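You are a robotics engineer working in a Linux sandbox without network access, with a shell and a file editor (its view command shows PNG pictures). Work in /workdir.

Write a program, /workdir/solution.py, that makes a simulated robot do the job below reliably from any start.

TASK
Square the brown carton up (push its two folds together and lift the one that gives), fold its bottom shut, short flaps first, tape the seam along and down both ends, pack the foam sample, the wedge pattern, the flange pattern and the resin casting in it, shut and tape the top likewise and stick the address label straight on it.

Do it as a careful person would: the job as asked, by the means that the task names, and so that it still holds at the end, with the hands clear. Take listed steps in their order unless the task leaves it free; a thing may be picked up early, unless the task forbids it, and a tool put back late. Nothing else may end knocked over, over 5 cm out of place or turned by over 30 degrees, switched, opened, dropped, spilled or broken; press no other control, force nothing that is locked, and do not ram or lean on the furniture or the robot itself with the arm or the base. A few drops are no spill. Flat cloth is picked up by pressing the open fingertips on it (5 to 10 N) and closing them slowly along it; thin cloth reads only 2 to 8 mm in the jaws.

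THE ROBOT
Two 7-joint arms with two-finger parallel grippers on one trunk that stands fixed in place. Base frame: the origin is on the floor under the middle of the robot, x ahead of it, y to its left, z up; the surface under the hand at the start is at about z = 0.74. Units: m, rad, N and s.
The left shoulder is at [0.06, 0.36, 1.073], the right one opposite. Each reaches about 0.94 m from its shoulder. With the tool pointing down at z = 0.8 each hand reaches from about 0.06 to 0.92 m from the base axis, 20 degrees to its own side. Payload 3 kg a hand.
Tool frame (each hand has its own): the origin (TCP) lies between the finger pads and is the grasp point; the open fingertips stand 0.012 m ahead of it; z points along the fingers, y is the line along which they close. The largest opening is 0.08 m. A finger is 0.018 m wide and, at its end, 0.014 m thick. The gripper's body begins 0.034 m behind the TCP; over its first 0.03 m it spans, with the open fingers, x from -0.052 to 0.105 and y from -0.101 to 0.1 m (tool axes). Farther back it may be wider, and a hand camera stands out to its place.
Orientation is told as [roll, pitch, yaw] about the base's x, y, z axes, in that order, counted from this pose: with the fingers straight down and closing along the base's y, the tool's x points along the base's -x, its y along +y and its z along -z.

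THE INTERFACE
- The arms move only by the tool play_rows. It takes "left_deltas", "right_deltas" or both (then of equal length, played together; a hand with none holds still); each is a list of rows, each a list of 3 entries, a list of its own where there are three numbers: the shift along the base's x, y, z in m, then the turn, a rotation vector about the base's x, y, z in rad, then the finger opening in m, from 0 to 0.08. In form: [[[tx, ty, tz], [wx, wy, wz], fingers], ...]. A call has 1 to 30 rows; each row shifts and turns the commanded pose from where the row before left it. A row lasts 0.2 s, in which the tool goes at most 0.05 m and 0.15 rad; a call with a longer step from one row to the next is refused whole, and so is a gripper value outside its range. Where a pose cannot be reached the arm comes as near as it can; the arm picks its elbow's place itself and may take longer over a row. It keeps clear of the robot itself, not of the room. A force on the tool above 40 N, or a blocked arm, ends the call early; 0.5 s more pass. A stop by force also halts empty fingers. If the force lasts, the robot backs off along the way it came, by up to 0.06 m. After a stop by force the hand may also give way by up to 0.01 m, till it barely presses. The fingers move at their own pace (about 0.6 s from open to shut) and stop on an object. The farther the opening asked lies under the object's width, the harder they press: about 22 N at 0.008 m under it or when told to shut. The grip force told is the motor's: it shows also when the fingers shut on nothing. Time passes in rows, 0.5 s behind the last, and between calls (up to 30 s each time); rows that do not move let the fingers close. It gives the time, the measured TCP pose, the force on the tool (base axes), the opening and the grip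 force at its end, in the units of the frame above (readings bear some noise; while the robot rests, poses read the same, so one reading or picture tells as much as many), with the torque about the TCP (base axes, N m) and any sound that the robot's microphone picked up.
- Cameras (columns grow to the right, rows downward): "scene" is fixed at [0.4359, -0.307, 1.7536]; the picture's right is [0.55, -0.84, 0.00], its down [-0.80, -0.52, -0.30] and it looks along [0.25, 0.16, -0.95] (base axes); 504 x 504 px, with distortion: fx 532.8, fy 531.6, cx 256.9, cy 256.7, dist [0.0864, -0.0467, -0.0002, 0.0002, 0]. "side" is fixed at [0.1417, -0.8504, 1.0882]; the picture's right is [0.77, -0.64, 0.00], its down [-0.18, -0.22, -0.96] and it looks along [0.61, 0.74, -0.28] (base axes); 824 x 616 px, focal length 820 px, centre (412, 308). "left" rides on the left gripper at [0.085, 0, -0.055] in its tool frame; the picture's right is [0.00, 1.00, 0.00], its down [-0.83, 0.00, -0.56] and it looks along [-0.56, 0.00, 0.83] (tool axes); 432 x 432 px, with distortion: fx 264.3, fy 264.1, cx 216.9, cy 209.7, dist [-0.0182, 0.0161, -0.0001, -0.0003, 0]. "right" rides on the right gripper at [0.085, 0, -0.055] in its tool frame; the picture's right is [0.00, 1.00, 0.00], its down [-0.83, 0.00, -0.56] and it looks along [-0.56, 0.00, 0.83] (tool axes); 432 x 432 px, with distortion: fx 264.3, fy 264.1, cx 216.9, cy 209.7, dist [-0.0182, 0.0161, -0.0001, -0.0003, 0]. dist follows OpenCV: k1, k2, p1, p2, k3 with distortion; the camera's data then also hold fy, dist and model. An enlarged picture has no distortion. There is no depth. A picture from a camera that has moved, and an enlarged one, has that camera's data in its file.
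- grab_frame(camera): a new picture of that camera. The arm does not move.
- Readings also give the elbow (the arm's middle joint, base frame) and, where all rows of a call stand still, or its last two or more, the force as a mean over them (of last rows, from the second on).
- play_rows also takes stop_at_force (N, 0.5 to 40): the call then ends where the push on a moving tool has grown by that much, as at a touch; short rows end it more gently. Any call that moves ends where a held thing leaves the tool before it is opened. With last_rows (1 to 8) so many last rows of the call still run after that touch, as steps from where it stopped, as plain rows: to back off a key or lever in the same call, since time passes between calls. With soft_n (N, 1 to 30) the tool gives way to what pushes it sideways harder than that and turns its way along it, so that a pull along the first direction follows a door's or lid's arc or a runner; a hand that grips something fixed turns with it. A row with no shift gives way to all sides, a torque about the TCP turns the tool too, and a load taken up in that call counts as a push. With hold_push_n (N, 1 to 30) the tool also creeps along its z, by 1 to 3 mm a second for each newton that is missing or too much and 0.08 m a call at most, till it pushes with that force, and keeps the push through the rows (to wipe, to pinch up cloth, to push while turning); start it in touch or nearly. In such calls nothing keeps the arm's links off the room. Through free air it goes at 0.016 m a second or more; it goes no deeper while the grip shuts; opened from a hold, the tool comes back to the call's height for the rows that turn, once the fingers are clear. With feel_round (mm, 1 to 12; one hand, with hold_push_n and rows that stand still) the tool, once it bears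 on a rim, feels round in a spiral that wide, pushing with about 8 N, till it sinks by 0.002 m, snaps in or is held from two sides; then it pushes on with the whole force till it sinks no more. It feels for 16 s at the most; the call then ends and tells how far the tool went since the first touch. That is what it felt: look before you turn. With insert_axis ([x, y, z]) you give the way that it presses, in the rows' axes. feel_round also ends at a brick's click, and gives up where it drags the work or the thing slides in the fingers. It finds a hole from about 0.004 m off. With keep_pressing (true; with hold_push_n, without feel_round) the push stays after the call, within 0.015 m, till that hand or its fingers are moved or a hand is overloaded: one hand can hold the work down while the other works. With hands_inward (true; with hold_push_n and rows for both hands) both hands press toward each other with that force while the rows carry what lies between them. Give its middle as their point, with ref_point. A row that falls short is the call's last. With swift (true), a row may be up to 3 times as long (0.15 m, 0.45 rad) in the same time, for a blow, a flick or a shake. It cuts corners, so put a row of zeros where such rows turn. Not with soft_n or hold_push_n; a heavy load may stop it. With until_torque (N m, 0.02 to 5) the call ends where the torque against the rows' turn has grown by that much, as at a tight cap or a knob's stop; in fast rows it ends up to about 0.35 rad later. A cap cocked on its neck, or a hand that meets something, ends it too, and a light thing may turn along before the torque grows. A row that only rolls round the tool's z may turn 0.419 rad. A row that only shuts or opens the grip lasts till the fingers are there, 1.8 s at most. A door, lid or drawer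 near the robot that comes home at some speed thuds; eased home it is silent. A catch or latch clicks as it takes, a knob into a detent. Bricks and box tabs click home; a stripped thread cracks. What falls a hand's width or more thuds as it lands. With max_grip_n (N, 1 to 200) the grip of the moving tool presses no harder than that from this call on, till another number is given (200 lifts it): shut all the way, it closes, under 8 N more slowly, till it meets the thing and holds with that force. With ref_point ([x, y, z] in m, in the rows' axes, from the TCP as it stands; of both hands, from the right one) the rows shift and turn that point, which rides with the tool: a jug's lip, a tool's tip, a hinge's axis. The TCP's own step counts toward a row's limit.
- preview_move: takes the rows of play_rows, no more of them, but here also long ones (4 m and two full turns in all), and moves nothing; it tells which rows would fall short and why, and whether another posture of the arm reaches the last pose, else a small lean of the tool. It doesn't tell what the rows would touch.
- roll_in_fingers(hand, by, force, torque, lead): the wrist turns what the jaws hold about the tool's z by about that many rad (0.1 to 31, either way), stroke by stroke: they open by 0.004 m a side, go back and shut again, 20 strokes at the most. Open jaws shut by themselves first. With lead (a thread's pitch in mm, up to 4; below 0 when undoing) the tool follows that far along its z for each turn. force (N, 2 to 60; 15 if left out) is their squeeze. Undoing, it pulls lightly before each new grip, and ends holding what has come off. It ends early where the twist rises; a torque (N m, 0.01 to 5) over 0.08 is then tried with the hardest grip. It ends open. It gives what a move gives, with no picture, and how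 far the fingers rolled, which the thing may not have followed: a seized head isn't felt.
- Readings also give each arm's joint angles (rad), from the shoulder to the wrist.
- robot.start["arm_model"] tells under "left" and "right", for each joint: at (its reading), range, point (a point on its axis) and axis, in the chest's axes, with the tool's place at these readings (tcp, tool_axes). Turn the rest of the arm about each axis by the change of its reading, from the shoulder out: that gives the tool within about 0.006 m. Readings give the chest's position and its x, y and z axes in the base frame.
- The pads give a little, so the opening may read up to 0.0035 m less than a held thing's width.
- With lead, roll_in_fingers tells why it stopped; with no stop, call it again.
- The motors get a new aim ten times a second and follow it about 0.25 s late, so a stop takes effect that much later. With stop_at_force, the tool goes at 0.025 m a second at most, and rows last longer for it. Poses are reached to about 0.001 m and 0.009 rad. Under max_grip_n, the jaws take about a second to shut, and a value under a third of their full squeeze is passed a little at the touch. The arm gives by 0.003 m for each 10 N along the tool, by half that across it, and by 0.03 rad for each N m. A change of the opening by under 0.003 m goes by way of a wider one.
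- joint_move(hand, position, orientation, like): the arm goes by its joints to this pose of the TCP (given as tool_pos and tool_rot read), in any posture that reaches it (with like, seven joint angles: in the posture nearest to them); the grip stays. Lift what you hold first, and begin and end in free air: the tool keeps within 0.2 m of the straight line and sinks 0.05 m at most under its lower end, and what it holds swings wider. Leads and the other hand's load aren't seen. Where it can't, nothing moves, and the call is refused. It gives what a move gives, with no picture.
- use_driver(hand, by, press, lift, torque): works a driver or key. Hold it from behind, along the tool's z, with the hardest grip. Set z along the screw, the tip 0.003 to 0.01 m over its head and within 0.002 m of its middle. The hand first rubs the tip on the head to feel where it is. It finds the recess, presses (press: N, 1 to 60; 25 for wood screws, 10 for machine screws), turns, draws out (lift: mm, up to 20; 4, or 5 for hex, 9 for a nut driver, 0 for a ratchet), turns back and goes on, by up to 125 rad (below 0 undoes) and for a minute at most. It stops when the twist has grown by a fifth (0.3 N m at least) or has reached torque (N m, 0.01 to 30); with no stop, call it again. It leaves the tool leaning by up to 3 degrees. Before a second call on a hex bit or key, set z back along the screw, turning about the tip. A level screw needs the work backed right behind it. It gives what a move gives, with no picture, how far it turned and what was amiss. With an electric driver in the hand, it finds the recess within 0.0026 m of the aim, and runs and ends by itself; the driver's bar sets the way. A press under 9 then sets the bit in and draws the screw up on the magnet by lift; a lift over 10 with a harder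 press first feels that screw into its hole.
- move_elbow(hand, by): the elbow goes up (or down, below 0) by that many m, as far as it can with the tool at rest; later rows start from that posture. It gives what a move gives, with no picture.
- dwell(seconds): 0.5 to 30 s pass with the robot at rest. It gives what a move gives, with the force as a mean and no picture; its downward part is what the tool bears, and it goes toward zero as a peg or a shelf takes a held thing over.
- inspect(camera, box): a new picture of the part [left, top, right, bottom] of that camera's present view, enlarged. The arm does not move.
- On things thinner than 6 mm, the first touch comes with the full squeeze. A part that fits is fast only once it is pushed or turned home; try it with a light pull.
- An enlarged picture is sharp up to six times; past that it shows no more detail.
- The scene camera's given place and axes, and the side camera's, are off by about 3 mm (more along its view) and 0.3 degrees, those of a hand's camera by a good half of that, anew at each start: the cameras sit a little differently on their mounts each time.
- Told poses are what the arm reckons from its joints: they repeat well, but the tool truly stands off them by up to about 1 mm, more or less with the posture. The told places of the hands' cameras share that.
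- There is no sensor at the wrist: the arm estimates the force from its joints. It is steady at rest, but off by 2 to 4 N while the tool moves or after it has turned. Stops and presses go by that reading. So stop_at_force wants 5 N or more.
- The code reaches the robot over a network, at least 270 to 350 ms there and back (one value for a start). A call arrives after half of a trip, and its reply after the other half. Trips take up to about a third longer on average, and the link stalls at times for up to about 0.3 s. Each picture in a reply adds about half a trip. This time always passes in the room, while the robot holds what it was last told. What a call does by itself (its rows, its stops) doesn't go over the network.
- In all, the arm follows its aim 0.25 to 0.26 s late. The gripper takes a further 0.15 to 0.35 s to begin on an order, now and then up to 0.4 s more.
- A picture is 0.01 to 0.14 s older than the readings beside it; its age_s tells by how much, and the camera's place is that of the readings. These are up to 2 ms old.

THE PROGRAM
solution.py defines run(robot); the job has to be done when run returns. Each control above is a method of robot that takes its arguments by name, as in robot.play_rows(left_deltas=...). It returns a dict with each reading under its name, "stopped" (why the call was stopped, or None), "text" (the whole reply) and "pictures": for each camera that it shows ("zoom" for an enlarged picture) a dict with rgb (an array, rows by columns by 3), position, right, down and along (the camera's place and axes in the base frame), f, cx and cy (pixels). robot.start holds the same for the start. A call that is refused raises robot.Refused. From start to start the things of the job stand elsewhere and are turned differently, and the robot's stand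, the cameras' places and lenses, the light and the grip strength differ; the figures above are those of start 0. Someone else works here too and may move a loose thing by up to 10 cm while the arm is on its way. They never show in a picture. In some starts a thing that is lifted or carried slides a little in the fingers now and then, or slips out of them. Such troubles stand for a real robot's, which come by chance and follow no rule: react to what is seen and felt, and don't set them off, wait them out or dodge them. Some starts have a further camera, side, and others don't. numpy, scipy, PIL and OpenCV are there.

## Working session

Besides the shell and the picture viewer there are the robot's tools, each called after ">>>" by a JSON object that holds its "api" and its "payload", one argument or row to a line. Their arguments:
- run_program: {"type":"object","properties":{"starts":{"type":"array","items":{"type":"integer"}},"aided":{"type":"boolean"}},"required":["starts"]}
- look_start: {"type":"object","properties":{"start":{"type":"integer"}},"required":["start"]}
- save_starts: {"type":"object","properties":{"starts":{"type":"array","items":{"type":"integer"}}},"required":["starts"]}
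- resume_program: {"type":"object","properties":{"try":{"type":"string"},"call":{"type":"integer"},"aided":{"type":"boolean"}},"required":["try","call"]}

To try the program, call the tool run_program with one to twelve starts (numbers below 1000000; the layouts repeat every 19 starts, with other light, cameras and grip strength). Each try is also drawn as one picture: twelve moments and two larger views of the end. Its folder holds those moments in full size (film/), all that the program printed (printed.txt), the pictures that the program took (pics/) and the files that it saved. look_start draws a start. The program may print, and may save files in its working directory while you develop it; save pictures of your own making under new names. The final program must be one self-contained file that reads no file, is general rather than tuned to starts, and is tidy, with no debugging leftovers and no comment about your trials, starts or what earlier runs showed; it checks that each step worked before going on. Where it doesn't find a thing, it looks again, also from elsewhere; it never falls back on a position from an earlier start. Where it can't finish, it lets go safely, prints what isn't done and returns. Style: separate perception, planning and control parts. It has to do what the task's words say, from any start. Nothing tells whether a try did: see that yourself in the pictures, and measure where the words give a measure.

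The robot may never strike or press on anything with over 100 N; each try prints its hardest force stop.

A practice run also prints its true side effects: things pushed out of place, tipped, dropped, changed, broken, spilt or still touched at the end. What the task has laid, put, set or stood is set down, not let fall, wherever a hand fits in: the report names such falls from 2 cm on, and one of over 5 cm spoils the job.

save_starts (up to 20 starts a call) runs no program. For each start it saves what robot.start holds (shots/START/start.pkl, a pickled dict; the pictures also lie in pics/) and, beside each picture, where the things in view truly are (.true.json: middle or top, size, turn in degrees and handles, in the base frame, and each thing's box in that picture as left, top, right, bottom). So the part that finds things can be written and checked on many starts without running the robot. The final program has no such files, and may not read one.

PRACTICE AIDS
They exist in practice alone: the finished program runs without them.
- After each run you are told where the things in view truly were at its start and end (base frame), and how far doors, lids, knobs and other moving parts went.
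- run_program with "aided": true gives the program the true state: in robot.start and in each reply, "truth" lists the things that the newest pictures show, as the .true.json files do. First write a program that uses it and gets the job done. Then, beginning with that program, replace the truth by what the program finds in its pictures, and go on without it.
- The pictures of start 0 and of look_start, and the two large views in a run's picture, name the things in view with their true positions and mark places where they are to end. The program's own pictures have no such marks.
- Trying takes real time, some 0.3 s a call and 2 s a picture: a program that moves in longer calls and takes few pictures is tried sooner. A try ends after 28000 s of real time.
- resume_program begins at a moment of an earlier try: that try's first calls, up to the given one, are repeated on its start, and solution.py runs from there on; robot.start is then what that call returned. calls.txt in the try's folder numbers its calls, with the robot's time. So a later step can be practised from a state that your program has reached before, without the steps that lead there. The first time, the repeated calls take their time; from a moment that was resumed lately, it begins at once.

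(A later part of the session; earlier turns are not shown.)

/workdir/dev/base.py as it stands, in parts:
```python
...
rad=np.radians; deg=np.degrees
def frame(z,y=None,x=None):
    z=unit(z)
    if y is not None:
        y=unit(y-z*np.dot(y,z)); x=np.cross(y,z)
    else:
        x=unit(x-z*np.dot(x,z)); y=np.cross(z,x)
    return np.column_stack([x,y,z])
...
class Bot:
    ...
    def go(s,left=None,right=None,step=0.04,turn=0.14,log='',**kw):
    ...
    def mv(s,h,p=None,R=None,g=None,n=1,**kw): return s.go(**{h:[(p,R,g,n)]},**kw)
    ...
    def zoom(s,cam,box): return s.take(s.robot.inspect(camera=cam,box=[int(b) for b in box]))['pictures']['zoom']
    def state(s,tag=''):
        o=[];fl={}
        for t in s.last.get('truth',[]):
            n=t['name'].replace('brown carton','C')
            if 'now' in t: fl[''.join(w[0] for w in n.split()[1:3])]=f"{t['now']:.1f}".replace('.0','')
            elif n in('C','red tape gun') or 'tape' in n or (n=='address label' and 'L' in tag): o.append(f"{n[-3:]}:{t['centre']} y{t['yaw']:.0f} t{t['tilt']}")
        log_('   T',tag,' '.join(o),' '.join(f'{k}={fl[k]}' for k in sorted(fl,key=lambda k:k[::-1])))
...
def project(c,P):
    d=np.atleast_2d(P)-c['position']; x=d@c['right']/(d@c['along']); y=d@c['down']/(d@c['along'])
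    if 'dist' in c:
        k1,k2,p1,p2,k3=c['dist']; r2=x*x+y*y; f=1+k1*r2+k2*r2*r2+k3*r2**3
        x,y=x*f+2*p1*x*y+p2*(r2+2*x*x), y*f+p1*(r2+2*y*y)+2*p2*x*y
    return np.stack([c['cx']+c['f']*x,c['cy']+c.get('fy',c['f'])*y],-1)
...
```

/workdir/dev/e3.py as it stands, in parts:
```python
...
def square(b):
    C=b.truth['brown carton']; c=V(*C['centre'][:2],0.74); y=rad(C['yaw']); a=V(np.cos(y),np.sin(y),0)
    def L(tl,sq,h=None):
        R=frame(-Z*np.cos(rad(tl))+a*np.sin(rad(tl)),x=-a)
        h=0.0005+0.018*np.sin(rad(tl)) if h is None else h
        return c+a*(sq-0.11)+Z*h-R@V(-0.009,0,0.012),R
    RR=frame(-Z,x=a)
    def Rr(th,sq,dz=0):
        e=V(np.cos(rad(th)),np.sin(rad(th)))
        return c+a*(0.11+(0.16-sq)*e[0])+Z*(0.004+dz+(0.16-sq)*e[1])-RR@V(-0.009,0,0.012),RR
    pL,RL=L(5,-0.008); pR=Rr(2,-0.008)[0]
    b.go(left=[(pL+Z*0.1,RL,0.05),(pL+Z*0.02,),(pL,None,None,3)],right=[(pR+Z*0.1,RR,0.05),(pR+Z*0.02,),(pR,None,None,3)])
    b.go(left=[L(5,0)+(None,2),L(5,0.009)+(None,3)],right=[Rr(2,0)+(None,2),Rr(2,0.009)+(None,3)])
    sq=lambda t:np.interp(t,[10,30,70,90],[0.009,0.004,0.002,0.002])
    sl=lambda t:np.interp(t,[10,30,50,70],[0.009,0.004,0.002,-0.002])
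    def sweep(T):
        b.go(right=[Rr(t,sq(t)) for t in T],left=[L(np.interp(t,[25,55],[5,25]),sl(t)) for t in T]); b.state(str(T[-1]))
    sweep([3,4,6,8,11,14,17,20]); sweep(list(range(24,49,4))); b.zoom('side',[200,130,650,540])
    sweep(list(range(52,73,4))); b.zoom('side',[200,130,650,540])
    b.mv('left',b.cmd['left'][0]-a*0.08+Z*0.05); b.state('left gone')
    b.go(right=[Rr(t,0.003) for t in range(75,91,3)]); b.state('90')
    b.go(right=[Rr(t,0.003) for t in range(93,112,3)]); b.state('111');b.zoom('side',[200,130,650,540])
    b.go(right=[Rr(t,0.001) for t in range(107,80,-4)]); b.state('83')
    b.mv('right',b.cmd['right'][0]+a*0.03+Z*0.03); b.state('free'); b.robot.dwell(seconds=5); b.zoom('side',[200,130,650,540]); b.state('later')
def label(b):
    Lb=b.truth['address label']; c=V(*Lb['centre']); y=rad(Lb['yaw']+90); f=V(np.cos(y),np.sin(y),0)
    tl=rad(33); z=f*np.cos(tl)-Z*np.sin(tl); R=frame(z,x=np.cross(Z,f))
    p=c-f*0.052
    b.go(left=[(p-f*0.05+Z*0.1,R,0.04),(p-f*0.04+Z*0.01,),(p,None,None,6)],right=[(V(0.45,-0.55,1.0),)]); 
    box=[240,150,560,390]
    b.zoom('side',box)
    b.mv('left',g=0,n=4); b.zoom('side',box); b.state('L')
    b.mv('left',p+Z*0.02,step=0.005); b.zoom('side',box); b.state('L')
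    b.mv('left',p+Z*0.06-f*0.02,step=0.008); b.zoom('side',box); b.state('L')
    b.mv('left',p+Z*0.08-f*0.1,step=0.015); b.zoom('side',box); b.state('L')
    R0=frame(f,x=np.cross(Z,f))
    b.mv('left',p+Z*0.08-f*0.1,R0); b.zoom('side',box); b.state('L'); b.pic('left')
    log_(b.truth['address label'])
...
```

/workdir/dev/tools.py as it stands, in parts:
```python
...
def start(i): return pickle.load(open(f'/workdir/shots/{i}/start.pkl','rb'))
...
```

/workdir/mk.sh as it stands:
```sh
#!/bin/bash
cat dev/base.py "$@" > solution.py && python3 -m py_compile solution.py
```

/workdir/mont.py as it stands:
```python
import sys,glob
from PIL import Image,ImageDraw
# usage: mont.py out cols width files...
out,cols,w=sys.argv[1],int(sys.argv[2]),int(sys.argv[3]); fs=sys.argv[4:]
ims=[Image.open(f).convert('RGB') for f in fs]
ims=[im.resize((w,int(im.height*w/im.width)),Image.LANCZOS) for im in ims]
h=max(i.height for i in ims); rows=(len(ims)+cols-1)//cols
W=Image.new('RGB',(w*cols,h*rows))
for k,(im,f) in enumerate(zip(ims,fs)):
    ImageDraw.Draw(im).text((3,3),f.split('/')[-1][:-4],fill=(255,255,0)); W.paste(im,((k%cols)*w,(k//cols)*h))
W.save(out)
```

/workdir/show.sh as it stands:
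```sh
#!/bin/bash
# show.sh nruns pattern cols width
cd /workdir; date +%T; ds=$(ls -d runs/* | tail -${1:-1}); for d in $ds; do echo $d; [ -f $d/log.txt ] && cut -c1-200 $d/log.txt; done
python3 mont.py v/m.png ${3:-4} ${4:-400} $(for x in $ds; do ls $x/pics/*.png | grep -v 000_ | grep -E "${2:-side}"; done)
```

View /workdir/v/m.png

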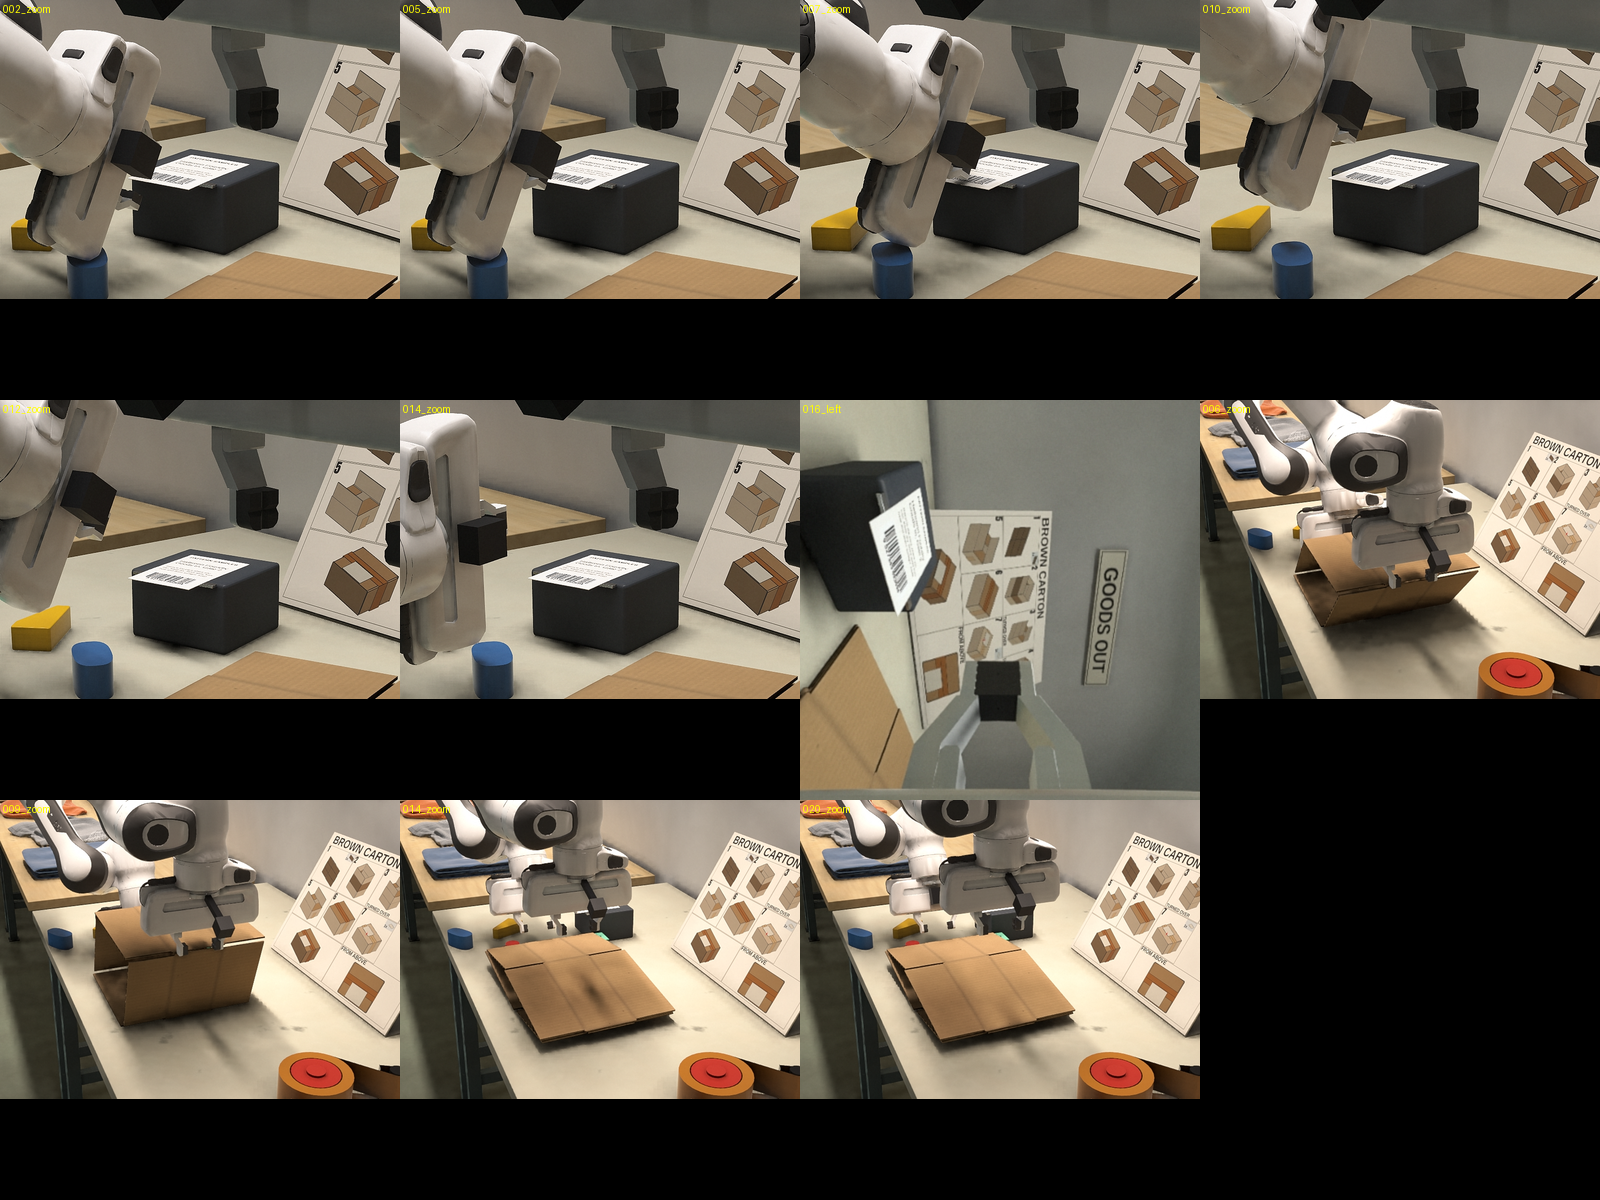

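```bash
cd /workdir
cat >> dev/base.py <<'E'
def zoom_at(b,cam,P,half):
    c=b.robot.start['pictures'].get(cam) if cam in('side','scene') else None
    if c is None: c=CAMS[cam]
    u,v=project(c,P)[0]; d=(P-c['position'])@c['along']; r=half*c['f']/d; h,w=c['rgb'].shape[:2]
    r=min(r,w/2); rv_=r*h/w; u=np.clip(u,r,w-r); v=np.clip(v,rv_,h-rv_)
    return b.zoom(cam,[u-r,v-rv_,u+r,v+rv_])
CAMS={}
E
python3 - <<'E'
s=open('dev/e3.py').read()
a=s.index("    sweep([3,4"); e=s.index("def label")
s=s[:a]+'''    sweep([3,4,6,8,11,14,17,20]+list(range(24,73,4)))
    dn=lambda t:np.interp(t,[72,88,130,150],[0.002,0.005,0.003,0.001])
    b.go(right=[Rr(t,dn(t)) for t in range(76,93,4)]); b.state('92')
    b.mv('left',b.cmd['left'][0]-a*0.02);b.state('left back'); b.mv('left',b.cmd['left'][0]-a*0.15+Z*0.1); b.state('left gone')
    t0=92
    for T in(124,148,164):
        b.go(right=[Rr(t,dn(t)) for t in range(t0+4,T+1,4)]); b.state(str(T)); zoom_at(b,'side',c+Z*0.08,0.3)
        for t in(108,100,92,84,76):
            b.go(right=[Rr(x,0.0035) for x in np.arange(T if t==108 else t+8,t-1,-4)]+[(None,None,None,2)]); b.state(str(t)); t0=t
            if b.truth['brown carton left wall']['now']>t+5: break
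    b.mv('right',b.cmd['right'][0]+a*0.03+Z*0.03); b.state('free'); b.robot.dwell(seconds=5); zoom_at(b,'side',c+Z*0.08,0.3); b.state('later')
'''+s[e:]
s=s.replace("tl=rad(33)","tl=rad(36)").replace("    box=[240,150,560,390]\n","").replace("b.zoom('side',box)","zoom_at(b,'side',c-f*0.05,0.15)").replace("(p-f*0.05+Z*0.1,R,0.04),(p-f*0.04+Z*0.01,)","(p-f*0.03+Z*0.1,R,0.04),(p-f*0.03+Z*0.012,)")
s=s.replace("x<0.67","x>0.648")
open('dev/e3.py','w').write(s)
E
./mk.sh dev/e3.py; python3 mont.py v/m.png 5 360 $(for i in $(seq 0 18); do echo shots/$i/pics/000_side.png; done)
```

```text
(no output)
```

>>> {"api": "run_program", "payload": {
  "starts": [4,3],
  "aided": true
}}

```text
start 4: the program ran to its end; ended at 19 s after 13 calls; force stops 0; side effects: parcel label is still touched; picture: runs/009_start4/film.png
truly, at the start (base frame, m): brown carton middle [0.644, -0.192, 0.742], turned -88.0 degrees; foam sample middle [0.602, 0.015, 0.755], turned -94.0 degrees; brown carton inside top [0.602, -0.194, 0.823], turned -88.0 degrees; wedge pattern middle [0.624, 0.224, 0.753], turned 60.0 degrees; flange pattern middle [0.521, 0.044, 0.755], turned 62.0 degrees; resin casting middle [0.609, 0.124, 0.757], turned -1.0 degrees; address label middle [0.832, 0.027, 0.815], turned -90.0 degrees; brown carton back wall middle [0.651, -0.352, 0.751], turned to 178.0 degrees (shut 90.0, open 0.0); brown carton back bottom flap middle [0.562, -0.355, 0.751], turned to 0.0 degrees (shut 90.0, open 0.0); brown carton left wall middle [0.643, -0.162, 0.748], turned to 2.0 degrees (shut 90.0, open 0.0); brown carton front bottom flap middle [0.556, -0.196, 0.742], turned to 0.0 degrees (shut 90.0, open 0.0); brown carton left bottom flap middle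 [0.558, -0.165, 0.748], turned to 0.0 degrees (shut 90.0, open 0.0); brown carton back top flap middle [0.739, -0.348, 0.751], turned to 0.0 degrees (shut 90.0, open 0.0); brown carton right bottom flap middle [0.567, -0.385, 0.745], turned to -0.0 degrees (shut 90.0, open 0.0); brown carton front top flap middle [0.733, -0.189, 0.742], turned to 0.0 degrees (shut 90.0, open 0.0); brown carton left top flap middle [0.728, -0.159, 0.748], turned to 0.0 degrees (shut 90.0, open 0.0)
truly, at the end (base frame, m): brown carton middle [0.644, -0.192, 0.742], turned -88.0 degrees; foam sample middle [0.602, 0.015, 0.755], turned -94.0 degrees; brown carton inside top [0.602, -0.194, 0.823], turned -88.0 degrees; wedge pattern middle [0.624, 0.224, 0.753], turned 60.0 degrees; flange pattern middle [0.521, 0.044, 0.755], turned 62.0 degrees; resin casting middle [0.609, 0.124, 0.757], turned -1.0 degrees; address label middle [0.733, 0.028, 0.882], turned -90.0 degrees; label feeder middle [0.859, 0.027, 0.777], turned -90.0 degrees; brown carton left top flap middle [0.728, -0.159, 0.748], turned to 0.0 degrees (shut 90.0, open 0.0); brown carton left wall middle [0.643, -0.162, 0.748], turned to 2.0 degrees (shut 90.0, open 0.0); brown carton front top flap middle [0.733, -0.189, 0.742], turned to 0.0 degrees (shut 90.0, open 0.0); brown carton left bottom flap middle [0.558, -0.165, 0.748], turned to 0.0 degrees (shut 90.0, open 0.0); brown carton front bottom flap middle [0.556, -0.196, 0.742], turned to 0.0 degrees (shut 90.0, open 0.0); brown carton right bottom flap middle [0.567, -0.385, 0.745], turned to -0.0 degrees (shut 90.0, open 0.0); brown carton back bottom flap middle [0.562, -0.355, 0.751], turned to 0.0 degrees (shut 90.0, open 0.0); brown carton right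 wall middle [0.652, -0.382, 0.745], turned to 2.0 degrees (shut 90.0, open 0.0)
truly, parts that move: brown carton back wall turns from 90 (shut) to 0 (open) degrees: 178 at the start, 178 to 178 on the way, 178 at the end; brown carton back bottom flap turns from 90 (shut) to 0 (open) degrees: 0 at the start, 0 to 0 on the way, 0 at the end; brown carton left wall turns from 90 (shut) to 0 (open) degrees: 2 at the start, 2 to 2 on the way, 2 at the end; brown carton front bottom flap turns from 90 (shut) to 0 (open) degrees: 0 at the start, 0 to 0 on the way, 0 at the end; brown carton left bottom flap turns from 90 (shut) to 0 (open) degrees: 0 at the start, 0 to 0 on the way, 0 at the end; brown carton back top flap turns from 90 (shut) to 0 (open) degrees: 0 at the start, 0 to 0 on the way, 0 at the end; brown carton right bottom flap turns from 90 (shut) to 0 (open) degrees: -0 at the start, -0 to -0 on the way, -0 at the end; brown carton front top flap turns from 90 (shut) to 0 (open) degrees: 0 at the start, 0 to 0 on the way, 0 at the end

start 3: the program ran to its end; ended at 48 s after 22 calls; force stops 4, the hardest at 52 N; side effects: parcel back is still touched; picture: runs/009_start3/film.png
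truly, at the start (base frame, m): brown carton middle [0.65, -0.22, 0.742], turned -90.0 degrees; foam sample middle [0.761, -0.072, 0.755], turned -11.0 degrees; brown carton inside top [0.608, -0.22, 0.823], turned -90.0 degrees; wedge pattern middle [0.612, 0.115, 0.753], turned -134.0 degrees; flange pattern middle [0.59, -0.012, 0.755], turned 66.0 degrees; resin casting middle [0.489, 0.086, 0.757], turned 122.0 degrees; address label middle [0.805, 0.04, 0.815], turned -90.0 degrees; brown carton back bottom flap middle [0.561, -0.38, 0.751], turned to 0.0 degrees (shut 90.0, open 0.0); brown carton right bottom flap middle [0.565, -0.41, 0.745], turned to -0.0 degrees (shut 90.0, open 0.0); brown carton back wall middle [0.65, -0.38, 0.751], turned to 178.0 degrees (shut 90.0, open 0.0); brown carton right wall middle [0.65, -0.41, 0.745], turned to 2.0 degrees (shut 90.0, open 0.0); brown carton front bottom flap middle [0.561, -0.22, 0.742], turned to 0.0 degrees (shut 90.0, open 0.0); brown carton left bottom flap middle [0.565, -0.19, 0.748], turned to 0.0 degrees (shut 90.0, open 0.0); brown carton back top flap middle [0.739, -0.38, 0.751], turned to 0.0 degrees (shut 90.0, open 0.0); brown carton right top flap middle [0.735, -0.41, 0.745], turned to -0.0 degrees (shut 90.0, open 0.0); brown carton left wall middle [0.65, -0.19, 0.748], turned to 2.0 degrees (shut 90.0, open 0.0)
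truly, at the end (base frame, m): brown carton middle [0.659, -0.212, 0.742], turned -89.0 degrees; foam sample middle [0.764, -0.047, 0.755], turned -2.0 degrees; brown carton inside top [0.617, -0.212, 0.823], turned -89.0 degrees; wedge pattern middle [0.612, 0.115, 0.753], turned -134.0 degrees; flange pattern middle [0.59, -0.012, 0.755], turned 66.0 degrees; resin casting middle [0.489, 0.086, 0.757], turned 122.0 degrees; address label middle [0.805, 0.04, 0.815], turned -90.0 degrees; brown carton right wall middle [0.66, -0.284, 0.815], turned to 118.9 degrees (shut 90.0, open 0.0); brown carton back wall middle [0.658, -0.134, 0.885], turned to 61.1 degrees (shut 90.0, open 0.0); brown carton right bottom flap middle [0.575, -0.285, 0.814], turned to 0.0 degrees (shut 90.0, open 0.0); brown carton right top flap middle [0.745, -0.284, 0.814], turned to 0.0 degrees (shut 90.0, open 0.0); brown carton back bottom flap middle [0.569, -0.135, 0.885], turned to 0.0 degrees (shut 90.0, open 0.0); brown carton left wall middle [0.658, -0.061, 0.813], turned to 118.9 degrees (shut 90.0, open 0.0); brown carton back top flap middle [0.747, -0.133, 0.886], turned to -0.1 degrees (shut 90.0, open 0.0); brown carton left bottom flap middle [0.573, -0.062, 0.813], turned to -0.0 degrees (shut 90.0, open 0.0); brown carton left top flap middle [0.743, -0.061, 0.813], turned to 1.3 degrees (shut 90.0, open 0.0)
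truly, parts that move: brown carton back bottom flap turns from 90 (shut) to 0 (open) degrees: 0 at the start, 0 to 0 on the way, 0 at the end; brown carton right bottom flap turns from 90 (shut) to 0 (open) degrees: -0 at the start, -0 to -0 on the way, 0 at the end; brown carton back wall turns from 90 (shut) to 0 (open) degrees: 178 at the start, 45 to 178 on the way, 61.1 at the end; brown carton right wall turns from 90 (shut) to 0 (open) degrees: 2 at the start, 2 to 135 on the way, 118.9 at the end; brown carton front bottom flap turns from 90 (shut) to 0 (open) degrees: 0 at the start, 0 to 0.1 on the way, 0.1 at the end; brown carton left bottom flap turns from 90 (shut) to 0 (open) degrees: 0 at the start, 0 to 0 on the way, -0 at the end; brown carton back top flap turns from 90 (shut) to 0 (open) degrees: 0 at the start, -0.1 to 0 on the way, -0.1 at the end; brown carton right top flap turns from 90 (shut) to 0 (open) degrees: -0 at the start, -0 to -0 on the way, 0 at the end
```

```bash
cd /workdir; ./show.sh 2 'side|zoom|left' 4 400 | sed -E 's/ [bflr][bt]=-?0(\.[0-9])?//g'
```

```text
05:22:47
runs/009_start3
[4]  l p650,-92,753 e0.1,-0.2,-0.2 a5 F-3,-1,4 M0.2,-0.5,-0.4 w50.0 
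[4]  r p650,-506,762 e0.0,0.5,0.5 a5 F1,2,2 M-0.1,-0.0,0.1 w50.0 
[6]  l p652,-101,753 e2.4,8.0,-0.5 a14 F-4,18,8 M0.4,-0.5,-0.7 w50.0 
[6]  r p649,-499,763 e-1.2,-9.1,1.6 a16 F1,-17,2 M-0.3,0.1,0.1 w50.0 
[11]  l p650,-94,755 e-0.1,0.4,0.0 a5 F-1,1,4 M0.4,-0.2,-0.3 w50.0 
[11]  r p649,-389,907 e-0.8,-0.9,1.1 a5 F0,-2,4 M-0.0,0.1,0.1 w50.0 
   T 72 C:[0.65, -0.219, 0.745] y-90 t2 bw=107 lw=73 rw=73
[13]  r p650,-334,913 e-0.1,-0.4,1.9 a6 F0,-2,4 M-0.1,-0.1,0.2 w50.0 
   T 92 C:[0.65, -0.25, 0.746] y-90 t2 bw=75.3 lw=104.7 rw=104.7
[14]  l p650,-75,756 e0.1,-0.4,0.4 a4 F-2,-1,5 M0.4,-0.4,-0.3 w50.0 
   T left back C:[0.65, -0.251, 0.742] y-90 t0 bw=77.1 lw=102.9 rw=102.9
[16]  l p649,75,854 e-0.6,0.1,-0.7 a6 F-2,-1,4 M0.4,-0.3,-0.3 w50.0 
   T left gone C:[0.65, -0.251, 0.742] y-90 t0 bw=77 lw=103 rw=103
[19]  r p649,-251,886 e-1.0,0.2,-0.2 a3 F0,0,1 M-0.1,0.0,0.2 w50.0 
   T 124 C:[0.65, -0.23, 0.742] y-90 t0 bw=52.8 lw=127.2 rw=127.3
[22]  r p650,-290,906 e-0.4,0.8,1.6 a3 F2,4,4 M-0.3,0.1,0.1 w50.0 
   T 108 C:[0.65, -0.229, 0.742] y-90 t0 lt=1.2 bw=68.7 lw=111.3 rw=111.3
[23]  r p650,-311,912 e-0.5,0.8,2.3 a3 F2,4,6 M-0.2,0.1,0.1 w50.0 
   T 100 C:[0.65, -0.229, 0.742] y-90 t0 lt=1.2 bw=76.6 lw=103.4 rw=103.4
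[25]  r p650,-334,916 e-0.5,-0.2,3.2 a5 F1,3,9 M-0.2,0.1,0.2 w50.0 
   T 92 C:[0.651, -0.229, 0.742] y-90 t0 bw=84.9 lw=95.1 rw=95.1
[27]  r p650,-356,916 e-0.5,-0.1,4.1 a5 F-2,2,9 M-0.3,-0.0,0.1 w50.0 
   T 84 C:[0.651, -0.229, 0.742] y-90 t0 bw=92.7 lw=87.3 rw=87.3
[29]  r p650,-378,913 e-0.3,-1.0,5.0 a4 F-1,2,10 M-0.3,0.1,0.3 w50.0 
   T 76 C:[0.651, -0.229, 0.742] y-90 t0 bw=100.7 lw=79.3 rw=79.3
[33]  r p655,-216,872 e4.6,-11.9,31.4 a6 F1,4,3 M-0.2,0.1,-0.0 w50.0 STOP stopped in row 18 (right hand): the force on the tool passed its limit
   T 148 C:[0.656, -0.211, 0.742] y-90 t0 bw=45 lw=135 rw=135
[35]  r p656,-215,872 e6.2,75.5,-33.1 a7 F-1,0,7 M-0.2,0.0,0.1 w49.8 STOP stopped in row 2 (right hand): the force on the tool passed its limit 
   T 108 C:[0.656, -0.21, 0.742] y-90 t0 bw=45 lw=135 rw=135
[38]  r p656,-218,872 e6.1,-31.8,71.9 a7 F1,2,4 M-0.0,0.0,0.0 w50.0 STOP stopped in row 11 (right hand): the force on the tool passed its limit
   T 164 C:[0.658, -0.213, 0.742] y-90 t0 bw=45 lw=135 rw=135
[40]  r p659,-216,871 e8.7,74.4,-33.5 a8 F-1,1,7 M-0.1,0.2,0.2 w50.3 STOP stopped in row 2 (right hand): the force on the tool passed its limit 
   T 108 C:[0.66, -0.211, 0.742] y-89 t0 bw=45 lw=135 rw=135
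[41]  r p658,-246,900 e-0.5,0.0,-1.3 a5 F1,2,1 M-0.3,0.0,0.1 w50.0 
   T free C:[0.659, -0.212, 0.742] y-89 t0 lt=1.3 bw=61 lw=119 rw=119
   T later C:[0.659, -0.212, 0.742] y-89 t0 lt=1.3 bw=61.1 lw=118.9 rw=118.9
wall 152.22921895980835
runs/009_start4
[5]  l p779,28,814 e-0.8,0.8,-0.6 a2 F-1,0,4 M-0.1,0.2,0.3 w40.2 
[5]  r p450,-550,1000 e0.3,-0.2,-0.5 a0 F0,2,-3 M-0.0,0.1,-0.1 w80.0 
[8]  l p782,28,829 e1.5,0.7,14.3 a35 F-6,4,27 M0.1,-0.4,0.3 w2.7 
   T L C:[0.644, -0.192, 0.742] y-88 t0 bel:[0.834, 0.027, 0.823] y-90 t0 bw=178 lw=2
[10]  l p780,28,835 e-0.3,0.5,0.2 a6 F-2,-1,7 M0.3,0.1,0.6 w0.4 
   T L C:[0.644, -0.192, 0.742] y-88 t0 bel:[0.831, 0.027, 0.826] y-90 t3 bw=178 lw=2
[12]  l p760,28,875 e0.2,0.5,-0.3 a2 F1,-0,4 M0.1,0.4,0.4 w0.4 
   T L C:[0.644, -0.192, 0.742] y-88 t0 bel:[0.806, 0.027, 0.846] y-90 t34 bw=178 lw=2
[15]  l p680,27,894 e-0.5,0.3,-0.7 a3 F-2,2,5 M-0.1,0.3,0.3 w0.4 
   T L C:[0.644, -0.192, 0.742] y-88 t0 bel:[0.718, 0.027, 0.856] y-90 t48 bw=178 lw=2
[18]  l p680,28,895 e0.1,1.1,0.3 a5 F0,1,5 M-0.0,0.3,0.2 w0.4 
   T L C:[0.644, -0.192, 0.742] y-88 t0 bel:[0.732, 0.028, 0.882] y-90 t17 bw=178 lw=2
{'name': 'address label', 'centre': [0.733, 0.028, 0.882], 'size': [0.076, 0.114, 0.0], 'yaw': -90.0, 'tilt': 17, 'foot_top_z': [0.869, 0.895]}
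wall 63.09110069274902
```

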